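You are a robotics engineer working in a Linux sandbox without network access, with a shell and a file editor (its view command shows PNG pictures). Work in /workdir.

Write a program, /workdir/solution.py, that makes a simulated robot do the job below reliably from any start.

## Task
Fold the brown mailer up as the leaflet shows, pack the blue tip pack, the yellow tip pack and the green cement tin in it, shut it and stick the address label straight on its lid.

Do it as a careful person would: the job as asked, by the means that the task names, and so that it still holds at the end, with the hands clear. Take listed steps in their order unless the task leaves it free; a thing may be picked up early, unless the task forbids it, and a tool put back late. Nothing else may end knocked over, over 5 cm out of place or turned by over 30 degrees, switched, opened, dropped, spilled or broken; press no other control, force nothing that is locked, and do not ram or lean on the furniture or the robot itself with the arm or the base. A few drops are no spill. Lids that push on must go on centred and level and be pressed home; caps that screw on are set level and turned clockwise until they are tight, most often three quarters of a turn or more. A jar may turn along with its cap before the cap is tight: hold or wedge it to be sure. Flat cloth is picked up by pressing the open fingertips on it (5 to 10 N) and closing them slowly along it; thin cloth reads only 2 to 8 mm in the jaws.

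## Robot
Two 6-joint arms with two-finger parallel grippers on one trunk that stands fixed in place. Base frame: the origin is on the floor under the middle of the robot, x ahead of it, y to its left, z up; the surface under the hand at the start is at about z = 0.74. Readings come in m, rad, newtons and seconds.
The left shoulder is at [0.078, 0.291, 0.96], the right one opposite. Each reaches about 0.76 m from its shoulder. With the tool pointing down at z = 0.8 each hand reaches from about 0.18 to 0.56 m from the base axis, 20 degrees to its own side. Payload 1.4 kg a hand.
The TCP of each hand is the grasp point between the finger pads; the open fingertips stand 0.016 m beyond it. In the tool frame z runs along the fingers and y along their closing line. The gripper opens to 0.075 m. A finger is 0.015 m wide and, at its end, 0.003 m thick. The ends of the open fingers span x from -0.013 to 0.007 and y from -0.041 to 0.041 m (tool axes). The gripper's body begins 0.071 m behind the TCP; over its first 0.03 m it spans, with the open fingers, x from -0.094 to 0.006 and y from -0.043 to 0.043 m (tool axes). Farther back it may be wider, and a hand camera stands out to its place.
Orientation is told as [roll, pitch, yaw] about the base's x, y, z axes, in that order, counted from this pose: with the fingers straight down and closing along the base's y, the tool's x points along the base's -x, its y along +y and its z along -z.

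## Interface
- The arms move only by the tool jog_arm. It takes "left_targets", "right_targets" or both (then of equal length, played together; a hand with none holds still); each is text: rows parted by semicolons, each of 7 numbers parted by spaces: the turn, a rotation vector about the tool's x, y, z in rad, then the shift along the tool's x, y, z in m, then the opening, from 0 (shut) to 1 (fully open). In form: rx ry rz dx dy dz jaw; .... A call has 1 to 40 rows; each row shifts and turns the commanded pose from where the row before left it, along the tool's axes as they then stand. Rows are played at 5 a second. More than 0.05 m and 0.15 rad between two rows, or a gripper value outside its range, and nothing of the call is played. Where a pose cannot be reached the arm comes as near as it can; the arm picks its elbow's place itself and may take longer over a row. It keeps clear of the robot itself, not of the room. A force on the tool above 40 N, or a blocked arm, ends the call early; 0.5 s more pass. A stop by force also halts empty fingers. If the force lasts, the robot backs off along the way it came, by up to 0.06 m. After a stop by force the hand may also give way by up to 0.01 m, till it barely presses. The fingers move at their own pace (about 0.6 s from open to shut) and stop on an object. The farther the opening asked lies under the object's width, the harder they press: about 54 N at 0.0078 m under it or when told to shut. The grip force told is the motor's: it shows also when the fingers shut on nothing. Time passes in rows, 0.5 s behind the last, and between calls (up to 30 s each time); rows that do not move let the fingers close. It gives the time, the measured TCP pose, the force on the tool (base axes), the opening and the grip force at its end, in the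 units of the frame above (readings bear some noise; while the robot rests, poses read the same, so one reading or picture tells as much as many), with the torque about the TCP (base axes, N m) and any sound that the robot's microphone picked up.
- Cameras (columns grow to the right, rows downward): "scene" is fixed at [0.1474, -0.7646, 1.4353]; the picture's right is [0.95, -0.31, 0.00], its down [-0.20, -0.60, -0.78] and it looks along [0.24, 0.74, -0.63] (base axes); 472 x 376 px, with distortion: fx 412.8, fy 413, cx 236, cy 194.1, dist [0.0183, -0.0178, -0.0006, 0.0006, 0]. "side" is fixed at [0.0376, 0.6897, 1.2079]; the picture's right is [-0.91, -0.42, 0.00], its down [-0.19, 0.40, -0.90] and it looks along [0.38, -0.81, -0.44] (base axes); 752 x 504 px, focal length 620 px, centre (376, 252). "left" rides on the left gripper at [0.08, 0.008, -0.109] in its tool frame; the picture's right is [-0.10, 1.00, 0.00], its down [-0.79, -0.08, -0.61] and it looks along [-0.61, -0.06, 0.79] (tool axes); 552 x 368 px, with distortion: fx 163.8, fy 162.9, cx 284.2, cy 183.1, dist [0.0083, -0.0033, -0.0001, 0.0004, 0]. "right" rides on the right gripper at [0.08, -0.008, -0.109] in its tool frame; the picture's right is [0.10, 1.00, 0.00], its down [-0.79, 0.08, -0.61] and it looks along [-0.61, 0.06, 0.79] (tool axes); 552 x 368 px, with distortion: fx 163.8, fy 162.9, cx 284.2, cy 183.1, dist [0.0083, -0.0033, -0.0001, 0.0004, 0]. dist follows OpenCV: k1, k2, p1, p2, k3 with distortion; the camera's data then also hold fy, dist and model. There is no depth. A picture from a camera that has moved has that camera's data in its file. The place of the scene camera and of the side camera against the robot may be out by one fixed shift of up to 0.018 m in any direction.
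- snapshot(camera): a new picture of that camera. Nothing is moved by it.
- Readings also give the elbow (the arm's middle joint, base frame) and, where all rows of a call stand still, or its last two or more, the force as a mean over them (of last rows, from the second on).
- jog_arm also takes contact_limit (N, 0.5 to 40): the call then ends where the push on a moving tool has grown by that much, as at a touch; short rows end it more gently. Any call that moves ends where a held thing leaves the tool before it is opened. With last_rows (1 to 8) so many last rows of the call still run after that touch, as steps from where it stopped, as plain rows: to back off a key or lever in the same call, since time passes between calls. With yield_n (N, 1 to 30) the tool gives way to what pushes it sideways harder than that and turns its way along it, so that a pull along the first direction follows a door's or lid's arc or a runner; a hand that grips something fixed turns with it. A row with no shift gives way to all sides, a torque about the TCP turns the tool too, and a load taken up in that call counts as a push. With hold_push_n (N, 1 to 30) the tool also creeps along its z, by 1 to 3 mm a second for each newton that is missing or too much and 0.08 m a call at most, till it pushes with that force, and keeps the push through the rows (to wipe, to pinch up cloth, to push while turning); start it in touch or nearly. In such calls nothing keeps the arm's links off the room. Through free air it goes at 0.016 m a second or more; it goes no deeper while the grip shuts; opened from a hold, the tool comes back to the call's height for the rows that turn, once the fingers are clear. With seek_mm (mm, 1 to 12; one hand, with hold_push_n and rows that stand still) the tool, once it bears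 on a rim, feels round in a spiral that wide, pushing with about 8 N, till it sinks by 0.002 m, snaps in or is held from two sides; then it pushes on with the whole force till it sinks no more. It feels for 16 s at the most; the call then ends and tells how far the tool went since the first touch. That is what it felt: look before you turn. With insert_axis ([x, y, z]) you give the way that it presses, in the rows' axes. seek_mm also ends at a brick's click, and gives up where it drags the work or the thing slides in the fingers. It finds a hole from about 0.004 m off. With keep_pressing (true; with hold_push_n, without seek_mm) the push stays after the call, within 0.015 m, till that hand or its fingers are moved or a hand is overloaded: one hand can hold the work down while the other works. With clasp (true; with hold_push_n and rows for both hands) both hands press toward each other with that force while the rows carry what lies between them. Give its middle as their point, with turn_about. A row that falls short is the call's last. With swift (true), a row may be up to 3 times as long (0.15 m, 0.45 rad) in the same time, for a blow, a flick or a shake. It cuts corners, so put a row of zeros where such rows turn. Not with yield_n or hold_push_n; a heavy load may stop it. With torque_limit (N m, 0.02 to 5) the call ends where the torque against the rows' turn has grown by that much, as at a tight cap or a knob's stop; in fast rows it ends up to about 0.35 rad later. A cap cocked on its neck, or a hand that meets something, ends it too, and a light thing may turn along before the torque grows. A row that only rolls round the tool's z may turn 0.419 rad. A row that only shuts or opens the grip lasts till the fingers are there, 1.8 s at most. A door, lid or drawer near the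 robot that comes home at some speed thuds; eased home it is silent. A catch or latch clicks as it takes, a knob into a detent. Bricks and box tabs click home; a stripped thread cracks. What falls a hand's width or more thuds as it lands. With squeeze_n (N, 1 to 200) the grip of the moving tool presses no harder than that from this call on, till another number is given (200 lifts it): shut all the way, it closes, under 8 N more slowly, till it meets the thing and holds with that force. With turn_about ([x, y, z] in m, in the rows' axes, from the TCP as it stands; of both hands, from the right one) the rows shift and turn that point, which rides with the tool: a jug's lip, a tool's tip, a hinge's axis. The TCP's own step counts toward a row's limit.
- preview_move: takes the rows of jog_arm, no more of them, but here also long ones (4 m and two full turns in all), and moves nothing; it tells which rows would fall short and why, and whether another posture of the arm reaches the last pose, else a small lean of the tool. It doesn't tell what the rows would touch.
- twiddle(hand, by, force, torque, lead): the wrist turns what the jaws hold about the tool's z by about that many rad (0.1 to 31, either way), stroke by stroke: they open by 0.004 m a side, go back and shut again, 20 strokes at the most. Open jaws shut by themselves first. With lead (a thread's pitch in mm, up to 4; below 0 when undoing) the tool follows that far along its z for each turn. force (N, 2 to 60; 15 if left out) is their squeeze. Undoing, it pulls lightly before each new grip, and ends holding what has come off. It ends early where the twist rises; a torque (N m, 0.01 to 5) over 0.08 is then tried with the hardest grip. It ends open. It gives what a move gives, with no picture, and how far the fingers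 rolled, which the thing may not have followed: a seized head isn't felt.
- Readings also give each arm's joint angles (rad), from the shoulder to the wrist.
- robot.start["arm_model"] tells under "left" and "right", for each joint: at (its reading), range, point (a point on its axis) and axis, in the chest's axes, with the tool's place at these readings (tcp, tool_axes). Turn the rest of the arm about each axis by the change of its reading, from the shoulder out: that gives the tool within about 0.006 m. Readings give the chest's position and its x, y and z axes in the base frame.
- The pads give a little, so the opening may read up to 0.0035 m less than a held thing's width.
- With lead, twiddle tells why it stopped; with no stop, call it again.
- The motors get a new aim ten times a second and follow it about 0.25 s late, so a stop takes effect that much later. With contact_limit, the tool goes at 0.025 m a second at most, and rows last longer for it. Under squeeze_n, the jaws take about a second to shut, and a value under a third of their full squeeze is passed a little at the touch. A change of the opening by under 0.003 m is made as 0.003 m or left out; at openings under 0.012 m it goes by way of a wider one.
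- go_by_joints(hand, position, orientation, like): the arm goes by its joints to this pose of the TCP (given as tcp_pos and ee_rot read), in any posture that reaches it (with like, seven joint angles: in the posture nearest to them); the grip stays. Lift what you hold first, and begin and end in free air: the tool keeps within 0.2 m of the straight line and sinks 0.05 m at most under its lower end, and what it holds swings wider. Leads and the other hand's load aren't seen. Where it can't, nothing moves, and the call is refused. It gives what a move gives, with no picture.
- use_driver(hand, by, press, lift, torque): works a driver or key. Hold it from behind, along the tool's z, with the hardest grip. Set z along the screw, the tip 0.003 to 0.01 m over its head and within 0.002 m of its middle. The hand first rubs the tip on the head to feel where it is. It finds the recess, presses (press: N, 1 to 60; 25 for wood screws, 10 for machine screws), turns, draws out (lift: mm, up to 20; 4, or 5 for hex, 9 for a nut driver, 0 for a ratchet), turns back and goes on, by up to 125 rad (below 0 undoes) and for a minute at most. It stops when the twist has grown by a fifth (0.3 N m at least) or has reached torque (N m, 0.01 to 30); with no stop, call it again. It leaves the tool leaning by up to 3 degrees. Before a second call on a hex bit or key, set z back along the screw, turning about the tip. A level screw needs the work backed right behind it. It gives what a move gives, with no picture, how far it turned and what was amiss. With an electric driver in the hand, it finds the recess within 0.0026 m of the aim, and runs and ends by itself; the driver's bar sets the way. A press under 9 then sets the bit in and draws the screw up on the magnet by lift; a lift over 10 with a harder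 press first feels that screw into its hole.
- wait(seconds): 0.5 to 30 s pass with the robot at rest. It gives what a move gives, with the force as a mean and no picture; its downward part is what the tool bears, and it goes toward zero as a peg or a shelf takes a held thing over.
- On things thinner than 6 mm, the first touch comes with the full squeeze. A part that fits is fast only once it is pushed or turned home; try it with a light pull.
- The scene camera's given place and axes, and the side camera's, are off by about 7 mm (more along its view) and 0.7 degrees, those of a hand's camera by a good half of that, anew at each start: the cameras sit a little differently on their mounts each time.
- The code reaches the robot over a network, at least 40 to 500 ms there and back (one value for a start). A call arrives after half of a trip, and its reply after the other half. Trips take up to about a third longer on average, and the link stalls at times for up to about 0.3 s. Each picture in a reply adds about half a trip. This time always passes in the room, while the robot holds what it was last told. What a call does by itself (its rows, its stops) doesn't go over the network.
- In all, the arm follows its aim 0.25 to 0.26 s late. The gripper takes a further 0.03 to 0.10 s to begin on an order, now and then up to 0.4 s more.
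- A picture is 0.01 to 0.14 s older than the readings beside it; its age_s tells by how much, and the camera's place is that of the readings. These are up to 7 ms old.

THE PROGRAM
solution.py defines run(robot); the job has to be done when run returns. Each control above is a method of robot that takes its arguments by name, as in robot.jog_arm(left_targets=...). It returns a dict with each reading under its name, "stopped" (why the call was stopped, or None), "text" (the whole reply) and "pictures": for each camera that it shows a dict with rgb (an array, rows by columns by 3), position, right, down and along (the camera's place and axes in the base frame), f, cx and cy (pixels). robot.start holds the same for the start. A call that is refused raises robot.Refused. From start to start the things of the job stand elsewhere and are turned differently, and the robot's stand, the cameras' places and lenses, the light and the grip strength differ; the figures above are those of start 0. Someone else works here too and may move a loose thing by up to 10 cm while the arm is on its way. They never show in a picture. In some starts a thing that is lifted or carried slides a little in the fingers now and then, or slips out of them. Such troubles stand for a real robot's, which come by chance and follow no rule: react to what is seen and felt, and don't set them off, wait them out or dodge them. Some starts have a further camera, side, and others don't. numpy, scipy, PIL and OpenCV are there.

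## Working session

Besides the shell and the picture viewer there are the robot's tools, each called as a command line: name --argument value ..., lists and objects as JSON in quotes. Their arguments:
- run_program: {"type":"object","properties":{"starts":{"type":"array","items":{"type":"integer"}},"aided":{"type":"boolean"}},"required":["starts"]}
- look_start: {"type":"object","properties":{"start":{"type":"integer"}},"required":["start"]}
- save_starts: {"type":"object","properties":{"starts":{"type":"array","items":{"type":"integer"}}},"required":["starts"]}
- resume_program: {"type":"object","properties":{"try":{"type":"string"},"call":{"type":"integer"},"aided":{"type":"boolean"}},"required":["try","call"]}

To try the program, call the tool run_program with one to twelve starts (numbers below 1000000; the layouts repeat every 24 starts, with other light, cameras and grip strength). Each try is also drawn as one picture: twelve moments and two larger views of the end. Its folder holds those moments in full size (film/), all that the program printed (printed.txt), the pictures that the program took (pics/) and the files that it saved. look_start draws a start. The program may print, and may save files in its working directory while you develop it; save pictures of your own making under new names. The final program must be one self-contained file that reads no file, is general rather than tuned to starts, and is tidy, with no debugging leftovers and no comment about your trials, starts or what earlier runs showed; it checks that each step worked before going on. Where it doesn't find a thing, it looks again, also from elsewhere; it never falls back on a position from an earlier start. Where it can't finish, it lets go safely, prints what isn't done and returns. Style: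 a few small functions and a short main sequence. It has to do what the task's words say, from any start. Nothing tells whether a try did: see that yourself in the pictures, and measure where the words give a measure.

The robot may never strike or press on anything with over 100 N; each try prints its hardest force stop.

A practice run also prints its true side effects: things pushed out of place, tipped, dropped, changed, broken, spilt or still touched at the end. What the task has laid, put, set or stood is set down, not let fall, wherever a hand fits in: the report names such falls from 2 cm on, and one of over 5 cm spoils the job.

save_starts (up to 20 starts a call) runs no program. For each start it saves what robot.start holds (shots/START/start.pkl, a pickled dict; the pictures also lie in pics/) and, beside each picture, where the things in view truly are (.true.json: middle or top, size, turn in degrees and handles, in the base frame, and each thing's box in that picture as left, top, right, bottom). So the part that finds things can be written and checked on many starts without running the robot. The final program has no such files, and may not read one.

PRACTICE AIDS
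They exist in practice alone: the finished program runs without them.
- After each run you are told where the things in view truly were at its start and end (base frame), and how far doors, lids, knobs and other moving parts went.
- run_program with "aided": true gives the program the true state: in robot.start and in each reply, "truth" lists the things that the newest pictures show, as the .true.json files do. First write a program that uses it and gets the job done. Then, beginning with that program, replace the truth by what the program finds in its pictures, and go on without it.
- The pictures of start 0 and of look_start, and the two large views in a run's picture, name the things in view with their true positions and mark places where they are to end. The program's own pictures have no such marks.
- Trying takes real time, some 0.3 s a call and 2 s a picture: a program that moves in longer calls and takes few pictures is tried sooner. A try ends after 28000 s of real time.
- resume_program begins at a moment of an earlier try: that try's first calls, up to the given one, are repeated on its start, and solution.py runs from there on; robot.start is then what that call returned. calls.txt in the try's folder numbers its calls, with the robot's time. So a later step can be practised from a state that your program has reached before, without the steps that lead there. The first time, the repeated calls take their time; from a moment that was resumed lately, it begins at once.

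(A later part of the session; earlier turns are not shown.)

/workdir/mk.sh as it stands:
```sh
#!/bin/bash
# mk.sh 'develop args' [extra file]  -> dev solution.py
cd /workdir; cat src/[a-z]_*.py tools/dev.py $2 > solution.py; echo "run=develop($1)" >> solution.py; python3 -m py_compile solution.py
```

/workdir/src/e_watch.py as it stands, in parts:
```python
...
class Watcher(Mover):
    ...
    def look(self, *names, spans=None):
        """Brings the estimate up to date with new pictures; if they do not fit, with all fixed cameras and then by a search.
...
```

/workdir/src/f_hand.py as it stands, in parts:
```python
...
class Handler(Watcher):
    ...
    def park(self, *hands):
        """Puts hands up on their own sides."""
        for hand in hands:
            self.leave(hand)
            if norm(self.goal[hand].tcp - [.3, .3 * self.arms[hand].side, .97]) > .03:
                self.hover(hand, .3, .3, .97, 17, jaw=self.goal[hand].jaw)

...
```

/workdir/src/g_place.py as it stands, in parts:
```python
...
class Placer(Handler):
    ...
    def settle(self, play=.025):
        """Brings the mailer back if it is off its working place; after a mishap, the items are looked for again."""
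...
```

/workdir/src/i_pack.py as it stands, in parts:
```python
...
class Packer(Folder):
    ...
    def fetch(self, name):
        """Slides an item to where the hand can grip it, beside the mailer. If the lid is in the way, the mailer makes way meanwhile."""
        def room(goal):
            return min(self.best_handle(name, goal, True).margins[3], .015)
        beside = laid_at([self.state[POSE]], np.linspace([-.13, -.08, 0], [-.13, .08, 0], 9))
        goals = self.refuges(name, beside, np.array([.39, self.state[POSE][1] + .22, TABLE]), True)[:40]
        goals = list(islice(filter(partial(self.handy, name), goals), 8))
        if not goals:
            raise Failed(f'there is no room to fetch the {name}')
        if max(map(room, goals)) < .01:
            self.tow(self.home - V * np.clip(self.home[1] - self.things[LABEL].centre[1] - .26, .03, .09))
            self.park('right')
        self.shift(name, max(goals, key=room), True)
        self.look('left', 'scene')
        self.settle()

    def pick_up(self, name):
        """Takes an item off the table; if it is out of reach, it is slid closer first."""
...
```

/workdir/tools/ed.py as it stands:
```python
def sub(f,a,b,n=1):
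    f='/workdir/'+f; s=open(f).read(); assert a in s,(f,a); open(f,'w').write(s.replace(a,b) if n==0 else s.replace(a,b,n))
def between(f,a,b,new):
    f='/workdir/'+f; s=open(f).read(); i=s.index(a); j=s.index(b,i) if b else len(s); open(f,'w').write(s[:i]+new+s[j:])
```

resume_program --try "127_start75" --call 458 --aided true

```text
start 75: the program ran to its end; ended at 843 s after 64 calls; force stops 0; side effects: none; picture: runs/129_start75/film.png
truly, at the start (base frame, m): brown mailer middle [0.407, -0.13, 0.741], turned -81.0 degrees; blue tip pack middle [0.632, 0.129, 0.749], turned 15.0 degrees; brown mailer inside top [0.411, -0.129, 0.743], turned -81.0 degrees; yellow tip pack middle [0.52, 0.126, 0.749], turned -113.0 degrees; green cement tin middle [0.325, 0.174, 0.748], turned 109.0 degrees; address label middle [0.448, -0.474, 0.815], turned -85.0 degrees; brown mailer front wall middle [0.315, -0.144, 0.741], turned to -0.0 degrees (shut 90.0, open 0.0); brown mailer right front ear middle [0.336, -0.263, 0.741], turned to -0.0 degrees (shut 90.0, open 0.0); brown mailer left front ear middle [0.297, -0.026, 0.741], turned to -0.0 degrees (shut 90.0, open 0.0); brown mailer right outer wall middle [0.428, -0.263, 0.741], turned to -0.0 degrees (shut 90.0, open 0.0); brown mailer left outer wall middle [0.385, 0.004, 0.741], turned to -0.0 degrees (shut 90.0, open 0.0); brown mailer right wall top middle [0.435, -0.302, 0.741], turned to 0.0 degrees (shut 90.0, open 0.0); brown mailer back wall middle [0.499, -0.114, 0.741], turned to -0.0 degrees (shut 90.0, open 0.0); brown mailer left wall top middle [0.378, 0.043, 0.741], turned to 0.0 degrees (shut 90.0, open 0.0); brown mailer right inner wall middle [0.441, -0.341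, 0.741], turned to 0.0 degrees (shut 90.0, open 0.0); brown mailer right back ear middle [0.516, -0.233, 0.741], turned to 0.0 degrees (shut 90.0, open 0.0)
truly, at the end (base frame, m): brown mailer middle [0.395, -0.003, 0.741], turned -90.0 degrees; blue tip pack middle [0.398, 0.028, 0.752], turned -1.0 degrees; brown mailer inside top [0.399, -0.003, 0.743], turned -90.0 degrees; yellow tip pack middle [0.396, 0.0, 0.77], turned 180.0 degrees; green cement tin middle [0.389, -0.035, 0.751], turned -129.0 degrees; address label middle [0.448, -0.474, 0.815], turned -85.0 degrees; brown mailer lid middle [0.453, -0.003, 0.869], turned to -0.2 degrees (shut 90.0, open 0.0); brown mailer front wall middle [0.338, -0.003, 0.778], turned to 89.3 degrees (shut 90.0, open 0.0); brown mailer right wall top middle [0.395, -0.098, 0.815], turned to 90.1 degrees (shut 90.0, open 0.0); brown mailer left wall top middle [0.395, 0.092, 0.814], turned to 91.0 degrees (shut 90.0, open 0.0); brown mailer back wall middle [0.452, -0.003, 0.778], turned to 89.3 degrees (shut 90.0, open 0.0); brown mailer right inner wall middle [0.395, -0.094, 0.779], turned to 89.3 degrees (shut 90.0, open 0.0); brown mailer right outer wall middle [0.395, -0.101, 0.778], turned to 89.6 degrees (shut 90.0, open 0.0); brown mailer tuck flap middle [0.454, -0.003, 0.957], turned to 0.0 degrees (shut 90.0, open 0.0); brown mailer left inner wall middle [0.395, 0.089, 0.778], turned to 88.5 degrees (shut 90.0, open 0.0); brown mailer left outer wall middle [0.395, 0.096, 0.778], turned to 89.6 degrees (shut 90.0, open 0.0)
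truly, parts that move: brown mailer front wall turns from 90 (shut) to 0 (open) degrees: -0 at the start, -0 to 89.3 on the way, 89.3 at the end; brown mailer right front ear turns from 90 (shut) to 0 (open) degrees: -0 at the start, -0 to 89.8 on the way, 89.5 at the end; brown mailer left front ear turns from 90 (shut) to 0 (open) degrees: -0 at the start, -0 to 89.6 on the way, 89.5 at the end; brown mailer right outer wall turns from 90 (shut) to 0 (open) degrees: -0 at the start, -0 to 90.2 on the way, 89.6 at the end; brown mailer left outer wall turns from 90 (shut) to 0 (open) degrees: -0 at the start, -0 to 90 on the way, 89.6 at the end; brown mailer right wall top turns from 90 (shut) to 0 (open) degrees: 0 at the start, 0 to 91.2 on the way, 90.1 at the end; brown mailer back wall turns from 90 (shut) to 0 (open) degrees: -0 at the start, -0 to 89.3 on the way, 89.3 at the end; brown mailer left wall top turns from 90 (shut) to 0 (open) degrees: 0 at the start, 0 to 92.1 on the way, 91 at the end
Trying again, as a move was cut short: out of reach.
```

```bash
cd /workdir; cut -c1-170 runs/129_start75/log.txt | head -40
```

```text
== 16 pack yellow tip pack call 458 t 747.1
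  found ytp 0.32 [526 121] 67 err [3 -2] -0.4
  look 463 l q0.95 n190 [401 -1] -89.8 err[2 2] 0.1 
  pinch 464 l [-95 -10 50] d[0 0 0] F[0 0 0] w8.9 | [396 2 742] -90 tilt0 
  look 469 ls q0.94 n313 [402 -87] -89.7 err[1 -1] -0.7 
  pair 21 21 0.80 [44 162 16 478] 0.80 [44 162 16 478] [99]
  found ytp 0.60 [525 121] 67 err [2 -2] -0.5
  found ytp 0.42 [384 180] 2 err [2 -1] -0.5
  look 479 ls q0.88 n139 [402 -88] -89.8 err[1 -2] -0.8 
  look 482 r q0.96 n165 [402 -87] -89.4 err[1 -1] -0.5 
  pinch 483 r [96 -7 49] d[1 3 -1] F[0 -1 3] w8.9 | [398 -85 742] -89 tilt0 
  look 488 rs q0.91 n281 [400 -7] -90.5 err[2 -1] -0.5 
  found ytp 0.50 [385 181] 1 err [3 0] -0.6
  pinch 492 l [-187 -23 6] d[0 -1 -1] F[0 0 1] w49.5 | [395 -3 741] -90 tilt0 
  look 496 l q0.99 n221 [400 -6] -90.3 err[2 0] -0.3 
  NOTE 497 left hand out of reach, approached as far as the arm can: row 6 (row 6: the arm would meet the other arm; short by 0.013 m and 0.0 rad)
  anchor 498 left [0 0 0] 0.9
  anchor 499 right [0 -1 0] 1.8
  FAILED 499 a move was cut short: out of reach
  look 507 lrsS q0.94 n770 [400 -6] -90.5 err[2 -1] -0.5 
  look 511 lrsS q0.94 n769 [400 -6] -90.5 err[2 -1] -0.6 
  look 513 l q1.00 n201 [400 -7] -90.4 err[2 -1] -0.5 
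  look 515 l q0.96 n196 [401 -5] -90.3 err[3 1] -0.4 
  pinch 515 l [1 -7 85] d[-1 -3 -3] F[0 0 0] w49.5 | [395 -3 741] -90 tilt0 
  down 517 l [-3 -6 28] d[-3 -4 0] F[0 1 -3] w49.5 | [395 -3 741] -90 tilt0 
  pair 26 0 0.50 [126 99 12 275] 0.46 [234 123 176 216] [115]
  look 521 l q0.89 n85 [399 -6] -89.9 err[1 0] 0.1 
  inside yellow tip pack 0.10157657657657658
STOP 522
```

```bash
cd /workdir && cat > /tmp/e.py <<'E'
from ed import *
f='src/i_pack.py'
sub(f,"""        self.look('left', 'scene')
        self.settle()
""","""        self.look('left', 'scene')
        self.settle()
        self.park('right')
""")
E
PYTHONPATH=tools python3 /tmp/e.py; ./mk.sh "source='127',stage=11,stop=13,tries=3,peek=1,fine=(12,13)"
```

```text
(no output)
```

resume_program --try "127_start77" --call 353 --aided true

```text
start 77: the program ran to its end; ended at 791 s after 97 calls; force stops 0; side effects: none; picture: runs/130_start77/film.png
truly, at the start (base frame, m): brown mailer middle [0.422, -0.037, 0.741], turned -154.0 degrees; blue tip pack middle [0.289, 0.188, 0.749], turned -139.0 degrees; brown mailer inside top [0.424, -0.041, 0.743], turned -154.0 degrees; yellow tip pack middle [0.421, 0.225, 0.749], turned -107.0 degrees; green cement tin middle [0.513, 0.22, 0.748], turned -75.0 degrees; address label middle [0.27, -0.394, 0.815], turned -78.0 degrees; brown mailer right outer wall middle [0.3, -0.096, 0.741], turned to -0.0 degrees (shut 90.0, open 0.0); brown mailer right wall top middle [0.265, -0.114, 0.741], turned to 0.0 degrees (shut 90.0, open 0.0); brown mailer right back ear middle [0.354, -0.172, 0.741], turned to 0.0 degrees (shut 90.0, open 0.0); brown mailer right inner wall middle [0.229, -0.131, 0.741], turned to 0.0 degrees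 (shut 90.0, open 0.0); brown mailer right front ear middle [0.274, -0.008, 0.741], turned to -0.0 degrees (shut 90.0, open 0.0); brown mailer back wall middle [0.463, -0.121, 0.741], turned to -0.0 degrees (shut 90.0, open 0.0); brown mailer front wall middle [0.381, 0.046, 0.741], turned to 0.0 degrees (shut 90.0, open 0.0); brown mailer right lid wing middle [0.4, -0.253, 0.741], turned to 0.0 degrees (shut 90.0, open 0.0); brown mailer lid middle [0.502, -0.203, 0.741], turned to -0.0 degrees (shut 90.0, open 0.0); brown mailer left back ear middle [0.57, -0.067, 0.741], turned to 0.0 degrees (shut 90.0, open 0.0)
truly, at the end (base frame, m): brown mailer middle [0.403, -0.017, 0.741], turned -91.0 degrees; blue tip pack middle [0.219, 0.196, 0.749], turned -91.0 degrees; yellow tip pack middle [0.279, 0.239, 0.749], turned -105.0 degrees; green cement tin middle [0.513, 0.22, 0.748], turned -75.0 degrees; address label middle [0.27, -0.394, 0.815], turned -78.0 degrees; brown mailer right wall top middle [0.401, -0.112, 0.814], turned to 91.9 degrees (shut 90.0, open 0.0); brown mailer left wall top middle [0.405, 0.078, 0.814], turned to 92.3 degrees (shut 90.0, open 0.0); brown mailer right front ear middle [0.369, -0.112, 0.777], turned to 89.5 degrees (shut 90.0, open 0.0); brown mailer left front ear middle [0.373, 0.079, 0.777], turned to 89.5 degrees (shut 90.0, open 0.0); brown mailer right inner wall middle [0.401, -0.108, 0.778], turned to 87.5 degrees (shut 90.0, open 0.0); brown mailer right outer wall middle [0.401, -0.116, 0.778], turned to 89.6 degrees (shut 90.0, open 0.0); brown mailer left outer wall middle [0.405, 0.081, 0.778], turned to 89.6 degrees (shut 90.0, open 0.0); brown mailer left inner wall middle [0.405, 0.074, 0.778], turned to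 87.2 degrees (shut 90.0, open 0.0); brown mailer right back ear middle [0.433, -0.113, 0.777], turned to 89.5 degrees (shut 90.0, open 0.0); brown mailer left back ear middle [0.437, 0.077, 0.777], turned to 89.5 degrees (shut 90.0, open 0.0); brown mailer right lid wing middle [0.459, -0.132, 0.869], turned to 0.6 degrees (shut 90.0, open 0.0)
truly, parts that move: brown mailer right outer wall turns from 90 (shut) to 0 (open) degrees: -0 at the start, -0 to 90.5 on the way, 89.6 at the end; brown mailer right wall top turns from 90 (shut) to 0 (open) degrees: 0 at the start, -0.4 to 94.9 on the way, 91.9 at the end; brown mailer right back ear turns from 90 (shut) to 0 (open) degrees: 0 at the start, 0 to 172 on the way, 89.5 at the end; brown mailer right inner wall turns from 90 (shut) to 0 (open) degrees: 0 at the start, 0 to 135.3 on the way, 87.5 at the end; brown mailer right front ear turns from 90 (shut) to 0 (open) degrees: -0 at the start, -6.2 to 155.7 on the way, 89.5 at the end; brown mailer back wall turns from 90 (shut) to 0 (open) degrees: -0 at the start, -0 to 88.7 on the way, 88.7 at the end; brown mailer front wall turns from 90 (shut) to 0 (open) degrees: 0 at the start, 0 to 137.9 on the way, 88.1 at the end; brown mailer right lid wing turns from 90 (shut) to 0 (open) degrees: 0 at the start, 0 to 0.6 on the way, 0.6 at the end
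```

```bash
cd /workdir; cut -c1-170 runs/130_start77/log.txt | head -24
```

```text
== 12 close_first_side call 353 t 645.0
  pair 14 0 0.08 [49 122 4 50] 0.51 [235 123 135 154] [308]
  astray 356 l [-94 91 80] d[1 1 1] F[0 -1 1] w30.0 | [404 -16 741] -91 tilt0 FR72 lbe92 lfe82 li22 lo41 rbe91
  anchor 358 left [0 -1 0] 1.4
  look 360 l q0.94 n122 [396 -14] -91.4 err[3 0] -0.3 
  pinch 361 l [-94 90 25] d[1 -1 1] F[0 0 0] w2.1 | [404 -16 742] -91 tilt0 FR72 lbe90 lfe82 li22 lo41 rbe91
  swung 363 l [-101 18 41] d[0 -1 0] F[0 1 -7] w2.0 | [404 -16 741] -91 tilt0 BA43 FR72 lbe73 lfe82 li22 lo41 rbe91
  look 366 rs q0.90 n218 [395 -16] -91.4 err[1 -1] -0.3 BA44(43) lbe77(73)
  pair 16 0 0.67 [38 80 6 110] 0.82 [51 124 -5 50] [99]
  look 368 r q0.97 n87 [394 -14] -91.2 err[1 0] -0.1 
  pinch 369 r [95 63 41] d[0 -3 -1] F[0 0 0] w2.1 | [404 -16 741] -91 tilt0 BA43 FR72 lbe73 lfe82 li22 lo41 rbe90
  swung 372 r [94 17 35] d[-1 -3 -2] F[0 1 -6] w2.0 | [404 -16 742] -91 tilt0 BA87 FR72 lbe82 li22 lo39 rbe90 rfe82
  look 375 ls q0.86 n227 [394 -16] -91.3 err[1 -1] -0.2 BA87(87) lbe77(82)
  pair 1 0 0.94 [89 149 3 117] 0.68 [38 64 -6 162] [39]
  look 377 l q0.97 n199 [395 -16] -91.6 err[2 -1] -0.4 
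  on 378 l [-101 -31 74] d[1 2 1] F[0 0 -4] w45.0 | [404 -16 741] -91 tilt0 BA88 FR73 lbe82 lfe83 li22 lo39 rbe90 rfe82
  both 380 l [-100 23 71] d[1 3 1] F[0 0 -12] w45.2 | [404 -16 741] -91 tilt0 BA88 FR88 lbe82 lfe83 li22 lo38 rbe90 rfe82
  pinch 382 r [97 4 28] d[0 1 0] F[0 0 0] w2.2 | [404 -16 741] -91 tilt0 BA88 FR88 lbe82 lfe83 li22 lo38 rbe88 rfe88
  look 388 lsS q0.92 n461 [395 -15] -91.5 err[2 -1] -0.3 FR88(88) lbe76(82) li17(22) rfe89(88)
  pair 0 0 0.63 [41 74 4 69] 0.84 [48 62 -7 161] [48]
  look 391 l q0.93 n147 [396 -15] -91.4 err[1 0] -0.3 li20(22)
  steady 392 r [94 2 28] d[-4 0 0] F[0 0 -13] w2.2 | [405 -17 742] -92 tilt0 BA88 FR88 li22 rbe88 rfe88
  NOTE 406 stopped in row 2 (left hand): the held thing left the tool; the commanded pose is now the measured one
  anchor 407 left [0 0 0] 0.9
```

```bash
cd /workdir && ./mk.sh "peek=1,fine=tuple(range(12,23))" && python3 -c "import ast;ast.parse(open('solution.py').read())"
```

```text
(no output)
```

run_program --starts '[78,79,80,81,82,83,84,85,86,87,88,89]' --aided true

```text
start 78: the program ran to its end; ended at 726 s after 390 calls; force stops 0; side effects: parcel right front ear is still touched; picture: runs/131_start78/film.png
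truly, at the start (base frame, m): brown mailer middle [0.435, -0.05, 0.741], turned -86.0 degrees; blue tip pack middle [0.344, 0.237, 0.749], turned 49.0 degrees; brown mailer inside top [0.439, -0.049, 0.743], turned -86.0 degrees; yellow tip pack middle [0.643, 0.233, 0.749], turned 103.0 degrees; green cement tin middle [0.71, 0.116, 0.748], turned 29.0 degrees; address label middle [0.552, -0.327, 0.815], turned -113.0 degrees; brown mailer right front ear middle [0.353, -0.177, 0.741], turned to -0.0 degrees (shut 90.0, open 0.0); brown mailer front wall middle [0.343, -0.057, 0.741], turned to -0.0 degrees (shut 90.0, open 0.0); brown mailer right outer wall middle [0.446, -0.184, 0.741], turned to -0.0 degrees (shut 90.0, open 0.0); brown mailer right wall top middle [0.449, -0.224, 0.741], turned to 0.0 degrees (shut 90.0, open 0.0); brown mailer left front ear middle [0.335, 0.063, 0.741], turned to -0.0 degrees (shut 90.0, open 0.0); brown mailer right inner wall middle [0.452, -0.263, 0.741], turned to 0.0 degrees (shut 90.0, open 0.0); brown mailer right back ear middle [0.536, -0.162, 0.741], turned to 0.0 degrees (shut 90.0, open 0.0); brown mailer back wall middle [0.528, -0.043, 0.741], turned to -0.0 degrees (shut 90.0, open 0.0); brown mailer left outer wall middle [0.425, 0.085, 0.741], turned to -0.0 degrees (shut 90.0, open 0.0); brown mailer left wall top middle [0.422, 0.125, 0.741], turned to 0.0 degrees (shut 90.0, open 0.0)
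truly, at the end (base frame, m): brown mailer middle [0.401, -0.007, 0.741], turned -90.0 degrees; blue tip pack middle [0.344, 0.237, 0.749], turned 49.0 degrees; brown mailer inside top [0.405, -0.007, 0.743], turned -90.0 degrees; yellow tip pack middle [0.643, 0.233, 0.749], turned 103.0 degrees; green cement tin middle [0.71, 0.116, 0.748], turned 29.0 degrees; address label middle [0.552, -0.327, 0.815], turned -113.0 degrees; brown mailer right front ear middle [0.372, -0.102, 0.776], turned to 89.8 degrees (shut 90.0, open 0.0); brown mailer right outer wall middle [0.402, -0.137, 0.761], turned to 32.2 degrees (shut 90.0, open 0.0); brown mailer right wall top middle [0.402, -0.17, 0.782], turned to -0.4 degrees (shut 90.0, open 0.0); brown mailer right back ear middle [0.469, -0.106, 0.783], turned to 81.8 degrees (shut 90.0, open 0.0); brown mailer left inner wall middle [0.401, 0.176, 0.816], turned to 22.8 degrees (shut 90.0, open 0.0); brown mailer right inner wall middle [0.402, -0.195, 0.813], turned to 21.3 degrees (shut 90.0, open 0.0); brown mailer left front ear middle [0.371, 0.088, 0.776], turned to 87.8 degrees (shut 90.0, open 0.0); brown mailer left wall top middle [0.401, 0.155, 0.784], turned to 2.3 degrees (shut 90.0, open 0.0); brown mailer front wall middle [0.346, -0.007, 0.778], turned to 92.4 degrees (shut 90.0, open 0.0); brown mailer left back ear middle [0.468, 0.091, 0.783], turned to 82.4 degrees (shut 90.0, open 0.0)
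truly, parts that move: brown mailer right front ear turns from 90 (shut) to 0 (open) degrees: -0 at the start, -8.1 to 155.8 on the way, 89.8 at the end; brown mailer front wall turns from 90 (shut) to 0 (open) degrees: -0 at the start, -0 to 139 on the way, 92.4 at the end; brown mailer right outer wall turns from 90 (shut) to 0 (open) degrees: -0 at the start, -0 to 91 on the way, 32.2 at the end; brown mailer right wall top turns from 90 (shut) to 0 (open) degrees: 0 at the start, -3.5 to 12 on the way, -0.4 at the end; brown mailer left front ear turns from 90 (shut) to 0 (open) degrees: -0 at the start, -7.1 to 156.9 on the way, 87.8 at the end; brown mailer right inner wall turns from 90 (shut) to 0 (open) degrees: 0 at the start, 0 to 75 on the way, 21.3 at the end; brown mailer right back ear turns from 90 (shut) to 0 (open) degrees: 0 at the start, 0 to 172 on the way, 81.8 at the end; brown mailer back wall turns from 90 (shut) to 0 (open) degrees: -0 at the start, -0 to 88.3 on the way, 40.1 at the end
Trying again, as the walls are not held upright.
Trying again, as the walls are not held upright.
Trying again, as the walls are not held upright.
FAILED at stage 12 the walls are not held upright

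start 79: the program ran to its end; ended at 1119 s after 653 calls; force stops 0; side effects: none; picture: runs/131_start79/film.png
truly, at the start (base frame, m): brown mailer middle [0.448, -0.046, 0.741], turned -83.0 degrees; blue tip pack middle [0.739, 0.276, 0.749], turned 151.0 degrees; brown mailer inside top [0.452, -0.046, 0.743], turned -83.0 degrees; yellow tip pack middle [0.545, 0.288, 0.749], turned -36.0 degrees; green cement tin middle [0.619, 0.181, 0.748], turned 79.0 degrees; address label middle [0.617, -0.38, 0.815], turned -65.0 degrees; brown mailer front wall middle [0.356, -0.058, 0.741], turned to -0.0 degrees (shut 90.0, open 0.0); brown mailer right front ear middle [0.373, -0.177, 0.741], turned to -0.0 degrees (shut 90.0, open 0.0); brown mailer right outer wall middle [0.466, -0.18, 0.741], turned to -0.0 degrees (shut 90.0, open 0.0); brown mailer left front ear middle [0.342, 0.061, 0.741], turned to -0.0 degrees (shut 90.0, open 0.0); brown mailer right wall top middle [0.471, -0.22, 0.741], turned to 0.0 degrees (shut 90.0, open 0.0); brown mailer right inner wall middle [0.476, -0.259, 0.741], turned to 0.0 degrees (shut 90.0, open 0.0); brown mailer left outer wall middle [0.431, 0.087, 0.741], turned to -0.0 degrees (shut 90.0, open 0.0); brown mailer back wall middle [0.54, -0.034, 0.741], turned to -0.0 degrees (shut 90.0, open 0.0); brown mailer right back ear middle [0.555, -0.154, 0.741], turned to 0.0 degrees (shut 90.0, open 0.0); brown mailer left wall top middle [0.425, 0.127, 0.741], turned to 0.0 degrees (shut 90.0, open 0.0)
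truly, at the end (base frame, m): address label middle [0.438, -0.009, 0.815], turned -53.0 degrees; brown mailer left wall top middle [0.372, 0.085, 0.814], turned to 91.9 degrees (shut 90.0, open 0.0); brown mailer left outer wall middle [0.37, 0.087, 0.778], turned to 89.6 degrees (shut 90.0, open 0.0); brown mailer left lid wing middle [0.378, 0.079, 0.785], turned to 89.2 degrees (shut 90.0, open 0.0); brown mailer left inner wall middle [0.374, 0.082, 0.778], turned to 87.5 degrees (shut 90.0, open 0.0); brown mailer left front ear middle [0.347, 0.066, 0.777], turned to 89.5 degrees (shut 90.0, open 0.0); brown mailer right wall top middle [0.485, -0.069, 0.814], turned to 92.0 degrees (shut 90.0, open 0.0); brown mailer front wall middle [0.383, -0.026, 0.778], turned to 89.3 degrees (shut 90.0, open 0.0); brown mailer tuck flap middle [0.385, -0.024, 0.777], turned to 88.3 degrees (shut 90.0, open 0.0); brown mailer right outer wall middle [0.487, -0.072, 0.778], turned to 89.6 degrees (shut 90.0, open 0.0); brown mailer right lid wing middle [0.481, -0.061, 0.785], turned to 91.1 degrees (shut 90.0, open 0.0); brown mailer right inner wall middle [0.482, -0.066, 0.778], turned to 87.4 degrees (shut 90.0, open 0.0); brown mailer lid middle [0.429, 0.008, 0.812], turned to 91.3 degrees (shut 90.0, open 0.0); brown mailer back wall middle [0.473, 0.041, 0.778], turned to 91.0 degrees (shut 90.0, open 0.0); white dye bottle middle [0.435, -0.58, 0.782], turned -90.0 degrees; label feeder middle [0.64, -0.369, 0.777], turned -65.0 degrees
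truly, parts that move: brown mailer front wall turns from 90 (shut) to 0 (open) degrees: -0 at the start, -0 to 137.3 on the way, 89.3 at the end; brown mailer right front ear turns from 90 (shut) to 0 (open) degrees: -0 at the start, -5 to 157.3 on the way, 89.5 at the end; brown mailer right outer wall turns from 90 (shut) to 0 (open) degrees: -0 at the start, -0 to 90.5 on the way, 89.6 at the end; brown mailer left front ear turns from 90 (shut) to 0 (open) degrees: -0 at the start, -4.2 to 156.8 on the way, 89.5 at the end; brown mailer right wall top turns from 90 (shut) to 0 (open) degrees: 0 at the start, -3.6 to 94.9 on the way, 92 at the end; brown mailer right inner wall turns from 90 (shut) to 0 (open) degrees: 0 at the start, 0 to 139.2 on the way, 87.4 at the end; brown mailer left outer wall turns from 90 (shut) to 0 (open) degrees: -0 at the start, -0 to 90.5 on the way, 89.6 at the end; brown mailer back wall turns from 90 (shut) to 0 (open) degrees: -0 at the start, -0 to 91.1 on the way, 91 at the end
Trying again, as the green cement tin has moved.

start 80: the program ran to its end; ended at 1165 s after 723 calls; force stops 0; side effects: none; picture: runs/131_start80/film.png
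truly, at the start (base frame, m): brown mailer middle [0.428, -0.095, 0.741], turned -111.0 degrees; blue tip pack middle [0.388, 0.217, 0.749], turned -152.0 degrees; brown mailer inside top [0.432, -0.097, 0.743], turned -111.0 degrees; yellow tip pack middle [0.558, 0.196, 0.749], turned -163.0 degrees; green cement tin middle [0.684, 0.136, 0.748], turned -163.0 degrees; address label middle [0.476, -0.367, 0.815], turned -121.0 degrees; brown mailer right front ear middle [0.3, -0.176, 0.741], turned to -0.0 degrees (shut 90.0, open 0.0); brown mailer front wall middle [0.342, -0.063, 0.741], turned to 0.0 degrees (shut 90.0, open 0.0); brown mailer right outer wall middle [0.381, -0.222, 0.741], turned to -0.0 degrees (shut 90.0, open 0.0); brown mailer right wall top middle [0.367, -0.259, 0.741], turned to 0.0 degrees (shut 90.0, open 0.0); brown mailer right inner wall middle [0.353, -0.296, 0.741], turned to 0.0 degrees (shut 90.0, open 0.0); brown mailer right back ear middle [0.472, -0.24, 0.741], turned to 0.0 degrees (shut 90.0, open 0.0); brown mailer left front ear middle [0.385, 0.049, 0.741], turned to -0.0 degrees (shut 90.0, open 0.0); brown mailer back wall middle [0.516, -0.128, 0.741], turned to -0.0 degrees (shut 90.0, open 0.0); brown mailer left outer wall middle [0.476, 0.031, 0.741], turned to -0.0 degrees (shut 90.0, open 0.0); label feeder middle [0.498, -0.381, 0.777], turned -121.0 degrees
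truly, at the end (base frame, m): address label middle [0.402, -0.029, 0.815], turned -87.0 degrees; brown mailer right wall top middle [0.41, -0.101, 0.814], turned to 91.7 degrees (shut 90.0, open 0.0); brown mailer left wall top middle [0.403, 0.089, 0.814], turned to 91.7 degrees (shut 90.0, open 0.0); brown mailer right front ear middle [0.378, -0.102, 0.777], turned to 89.5 degrees (shut 90.0, open 0.0); label feeder middle [0.498, -0.381, 0.777], turned -121.0 degrees; brown mailer right outer wall middle [0.41, -0.105, 0.778], turned to 89.6 degrees (shut 90.0, open 0.0); brown mailer left outer wall middle [0.402, 0.092, 0.778], turned to 89.6 degrees (shut 90.0, open 0.0); brown mailer right lid wing middle [0.411, -0.093, 0.785], turned to 89.2 degrees (shut 90.0, open 0.0); brown mailer right inner wall middle [0.409, -0.098, 0.778], turned to 87.8 degrees (shut 90.0, open 0.0); brown mailer left inner wall middle [0.403, 0.085, 0.778], turned to 87.7 degrees (shut 90.0, open 0.0); brown mailer lid middle [0.406, -0.006, 0.812], turned to 91.4 degrees (shut 90.0, open 0.0); brown mailer front wall middle [0.349, -0.008, 0.778], turned to 89.3 degrees (shut 90.0, open 0.0); brown mailer tuck flap middle [0.352, -0.008, 0.777], turned to 88.3 degrees (shut 90.0, open 0.0); brown mailer back wall middle [0.462, -0.004, 0.778], turned to 91.0 degrees (shut 90.0, open 0.0); white dye bottle middle [0.385, -0.63, 0.782], turned -90.0 degrees; dauber brush middle [0.495, -0.63, 0.778], turned 90.0 degrees
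truly, parts that move: brown mailer right front ear turns from 90 (shut) to 0 (open) degrees: -0 at the start, -9.7 to 156 on the way, 89.5 at the end; brown mailer front wall turns from 90 (shut) to 0 (open) degrees: 0 at the start, 0 to 139.3 on the way, 89.3 at the end; brown mailer right outer wall turns from 90 (shut) to 0 (open) degrees: -0 at the start, -0 to 90.4 on the way, 89.6 at the end; brown mailer right wall top turns from 90 (shut) to 0 (open) degrees: 0 at the start, -3.6 to 94.5 on the way, 91.7 at the end; brown mailer right inner wall turns from 90 (shut) to 0 (open) degrees: 0 at the start, 0 to 140.4 on the way, 87.8 at the end; brown mailer right back ear turns from 90 (shut) to 0 (open) degrees: 0 at the start, 0 to 172 on the way, 89.5 at the end; brown mailer left front ear turns from 90 (shut) to 0 (open) degrees: -0 at the start, -8.2 to 156.8 on the way, 89.5 at the end; brown mailer back wall turns from 90 (shut) to 0 (open) degrees: -0 at the start, -0.1 to 91.1 on the way, 91 at the end
Trying again, as the right hand missed its grip.
Trying again, as the right hand missed its grip.

start 81: the program ran to its end; ended at 677 s after 482 calls; force stops 0; side effects: none; picture: runs/131_start81/film.png
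truly, at the start (base frame, m): brown mailer middle [0.449, -0.139, 0.741], turned -83.0 degrees; blue tip pack middle [0.392, 0.171, 0.749], turned 68.0 degrees; brown mailer inside top [0.453, -0.139, 0.743], turned -83.0 degrees; yellow tip pack middle [0.672, 0.168, 0.749], turned 11.0 degrees; green cement tin middle [0.545, 0.124, 0.748], turned -38.0 degrees; address label middle [0.582, -0.43, 0.815], turned -115.0 degrees; brown mailer front wall middle [0.358, -0.151, 0.741], turned to -0.0 degrees (shut 90.0, open 0.0); brown mailer right front ear middle [0.374, -0.27, 0.741], turned to -0.0 degrees (shut 90.0, open 0.0); brown mailer left front ear middle [0.343, -0.031, 0.741], turned to -0.0 degrees (shut 90.0, open 0.0); brown mailer right outer wall middle [0.467, -0.273, 0.741], turned to -0.0 degrees (shut 90.0, open 0.0); brown mailer left outer wall middle [0.432, -0.005, 0.741], turned to -0.0 degrees (shut 90.0, open 0.0); brown mailer right wall top middle [0.472, -0.313, 0.741], turned to 0.0 degrees (shut 90.0, open 0.0); brown mailer left wall top middle [0.427, 0.034, 0.741], turned to 0.0 degrees (shut 90.0, open 0.0); brown mailer back wall middle [0.542, -0.127, 0.741], turned to -0.0 degrees (shut 90.0, open 0.0); brown mailer right inner wall middle [0.476, -0.351, 0.741], turned to 0.0 degrees (shut 90.0, open 0.0); brown mailer left inner wall middle [0.423, 0.073, 0.741], turned to 0.0 degrees (shut 90.0, open 0.0)
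truly, at the end (base frame, m): brown mailer middle [0.409, -0.001, 0.741], turned -90.0 degrees; blue tip pack middle [0.392, 0.171, 0.749], turned 68.0 degrees; brown mailer inside top [0.413, -0.001, 0.743], turned -90.0 degrees; yellow tip pack middle [0.672, 0.168, 0.749], turned 11.0 degrees; green cement tin middle [0.545, 0.124, 0.748], turned -38.0 degrees; address label middle [0.582, -0.43, 0.815], turned -115.0 degrees; brown mailer left wall top middle [0.41, 0.095, 0.814], turned to 91.7 degrees (shut 90.0, open 0.0); brown mailer left outer wall middle [0.41, 0.098, 0.778], turned to 89.6 degrees (shut 90.0, open 0.0); brown mailer left inner wall middle [0.41, 0.091, 0.778], turned to 87.7 degrees (shut 90.0, open 0.0); brown mailer left back ear middle [0.441, 0.094, 0.777], turned to 89.5 degrees (shut 90.0, open 0.0); brown mailer left lid wing middle [0.468, 0.113, 0.869], turned to 0.7 degrees (shut 90.0, open 0.0); brown mailer front wall middle [0.352, 0.0, 0.778], turned to 89.2 degrees (shut 90.0, open 0.0); brown mailer back wall middle [0.466, -0.001, 0.778], turned to 89.2 degrees (shut 90.0, open 0.0); brown mailer lid middle [0.468, -0.001, 0.869], turned to -0.2 degrees (shut 90.0, open 0.0); brown mailer tuck flap middle [0.469, -0.001, 0.957], turned to -0.0 degrees (shut 90.0, open 0.0); brown mailer right lid wing middle [0.467, -0.115, 0.869], turned to 0.8 degrees (shut 90.0, open 0.0)
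truly, parts that move: brown mailer front wall turns from 90 (shut) to 0 (open) degrees: -0 at the start, -0 to 137.9 on the way, 89.2 at the end; brown mailer right front ear turns from 90 (shut) to 0 (open) degrees: -0 at the start, -6 to 156.3 on the way, 89.5 at the end; brown mailer left front ear turns from 90 (shut) to 0 (open) degrees: -0 at the start, -5.1 to 156.6 on the way, 89.5 at the end; brown mailer right outer wall turns from 90 (shut) to 0 (open) degrees: -0 at the start, -0 to 91 on the way, 89.6 at the end; brown mailer left outer wall turns from 90 (shut) to 0 (open) degrees: -0 at the start, -0.1 to 90.4 on the way, 89.6 at the end; brown mailer right wall top turns from 90 (shut) to 0 (open) degrees: 0 at the start, -3.8 to 94.9 on the way, 90.8 at the end; brown mailer left wall top turns from 90 (shut) to 0 (open) degrees: 0 at the start, -1.8 to 94.9 on the way, 91.7 at the end; brown mailer back wall turns from 90 (shut) to 0 (open) degrees: -0 at the start, -0 to 89.2 on the way, 89.2 at the end
Trying again, as the blue tip pack has moved.
Trying again, as the blue tip pack has moved.
Trying again, as the blue tip pack has moved.
Trying again, as the blue tip pack has moved.
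FAILED at stage 14 the blue tip pack has moved

start 82: the program ran to its end; ended at 964 s after 608 calls; force stops 0; side effects: none; picture: runs/131_start82/film.png
truly, at the start (base frame, m): brown mailer middle [0.342, -0.008, 0.741], turned -79.0 degrees; blue tip pack middle [0.401, 0.282, 0.749], turned 167.0 degrees; brown mailer inside top [0.346, -0.007, 0.743], turned -79.0 degrees; yellow tip pack middle [0.511, 0.315, 0.749], turned 66.0 degrees; green cement tin middle [0.618, 0.267, 0.748], turned -80.0 degrees; address label middle [0.554, -0.278, 0.815], turned -105.0 degrees; brown mailer front wall middle [0.251, -0.025, 0.741], turned to -0.0 degrees (shut 90.0, open 0.0); brown mailer right front ear middle [0.274, -0.143, 0.741], turned to -0.0 degrees (shut 90.0, open 0.0); brown mailer left inner wall middle [0.303, 0.203, 0.741], turned to 0.0 degrees (shut 90.0, open 0.0); brown mailer left wall top middle [0.31, 0.164, 0.741], turned to 0.0 degrees (shut 90.0, open 0.0); brown mailer right outer wall middle [0.367, -0.141, 0.741], turned to -0.0 degrees (shut 90.0, open 0.0); brown mailer left outer wall middle [0.318, 0.125, 0.741], turned to -0.0 degrees (shut 90.0, open 0.0); brown mailer right wall top middle [0.374, -0.18, 0.741], turned to 0.0 degrees (shut 90.0, open 0.0); brown mailer left back ear middle [0.41, 0.127, 0.741], turned to 0.0 degrees (shut 90.0, open 0.0); brown mailer left front ear middle [0.23, 0.093, 0.741], turned to -0.0 degrees (shut 90.0, open 0.0); brown mailer right inner wall middle [0.382, -0.218, 0.741], turned to 0.0 degrees (shut 90.0, open 0.0)
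truly, at the end (base frame, m): address label middle [0.407, -0.031, 0.815], turned -88.0 degrees; brown mailer right wall top middle [0.41, -0.103, 0.814], turned to 91.5 degrees (shut 90.0, open 0.0); brown mailer left wall top middle [0.404, 0.087, 0.814], turned to 91.1 degrees (shut 90.0, open 0.0); brown mailer right front ear middle [0.379, -0.104, 0.777], turned to 89.5 degrees (shut 90.0, open 0.0); brown mailer right outer wall middle [0.41, -0.107, 0.778], turned to 89.6 degrees (shut 90.0, open 0.0); brown mailer left outer wall middle [0.404, 0.09, 0.778], turned to 89.6 degrees (shut 90.0, open 0.0); white dye bottle middle [0.335, -0.53, 0.782], turned -90.0 degrees; brown mailer right lid wing middle [0.412, -0.096, 0.785], turned to 89.2 degrees (shut 90.0, open 0.0); brown mailer right inner wall middle [0.41, -0.1, 0.778], turned to 87.9 degrees (shut 90.0, open 0.0); brown mailer left lid wing middle [0.406, 0.079, 0.785], turned to 89.2 degrees (shut 90.0, open 0.0); brown mailer left inner wall middle [0.404, 0.083, 0.778], turned to 88.4 degrees (shut 90.0, open 0.0); dauber brush middle [0.445, -0.53, 0.778], turned 90.0 degrees; label feeder middle [0.579, -0.285, 0.777], turned -105.0 degrees; brown mailer lid middle [0.407, -0.008, 0.812], turned to 91.4 degrees (shut 90.0, open 0.0); brown mailer front wall middle [0.35, -0.01, 0.778], turned to 89.3 degrees (shut 90.0, open 0.0); brown mailer tuck flap middle [0.353, -0.01, 0.777], turned to 88.3 degrees (shut 90.0, open 0.0)
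truly, parts that move: brown mailer front wall turns from 90 (shut) to 0 (open) degrees: -0 at the start, -0 to 139.4 on the way, 89.3 at the end; brown mailer right front ear turns from 90 (shut) to 0 (open) degrees: -0 at the start, -9.5 to 156.9 on the way, 89.5 at the end; brown mailer left inner wall turns from 90 (shut) to 0 (open) degrees: 0 at the start, 0 to 138.7 on the way, 88.4 at the end; brown mailer left wall top turns from 90 (shut) to 0 (open) degrees: 0 at the start, -3.5 to 94.9 on the way, 91.1 at the end; brown mailer right outer wall turns from 90 (shut) to 0 (open) degrees: -0 at the start, -0 to 90.4 on the way, 89.6 at the end; brown mailer left outer wall turns from 90 (shut) to 0 (open) degrees: -0 at the start, -0 to 90.5 on the way, 89.6 at the end; brown mailer right wall top turns from 90 (shut) to 0 (open) degrees: 0 at the start, -3.6 to 94.8 on the way, 91.5 at the end; brown mailer left back ear turns from 90 (shut) to 0 (open) degrees: 0 at the start, 0 to 172 on the way, 89.5 at the end

start 83: the program ran to its end; ended at 1102 s after 599 calls; force stops 0; side effects: none; picture: runs/131_start83/film.png
truly, at the start (base frame, m): brown mailer middle [0.421, -0.001, 0.741], turned -98.0 degrees; blue tip pack middle [0.369, 0.274, 0.749], turned -116.0 degrees; brown mailer inside top [0.425, -0.002, 0.743], turned -98.0 degrees; yellow tip pack middle [0.552, 0.285, 0.749], turned 166.0 degrees; green cement tin middle [0.632, 0.183, 0.748], turned 66.0 degrees; address label middle [0.54, -0.367, 0.815], turned -99.0 degrees; brown mailer right front ear middle [0.313, -0.107, 0.741], turned to -0.0 degrees (shut 90.0, open 0.0); brown mailer right outer wall middle [0.402, -0.135, 0.741], turned to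 -0.0 degrees (shut 90.0, open 0.0); brown mailer left front ear middle [0.347, 0.131, 0.741], turned to -0.0 degrees (shut 90.0, open 0.0); brown mailer right wall top middle [0.396, -0.174, 0.741], turned to 0.0 degrees (shut 90.0, open 0.0); brown mailer right inner wall middle [0.391, -0.213, 0.741], turned to 0.0 degrees (shut 90.0, open 0.0); brown mailer left inner wall middle [0.45, 0.211, 0.741], turned to 0.0 degrees (shut 90.0, open 0.0); brown mailer left wall top middle [0.445, 0.172, 0.741], turned to 0.0 degrees (shut 90.0, open 0.0); brown mailer front wall middle [0.329, 0.012, 0.741], turned to -0.0 degrees (shut 90.0, open 0.0); brown mailer left outer wall middle [0.439, 0.133, 0.741], turned to -0.0 degrees (shut 90.0, open 0.0); brown mailer right back ear middle [0.495, -0.133, 0.741], turned to 0.0 degrees (shut 90.0, open 0.0)
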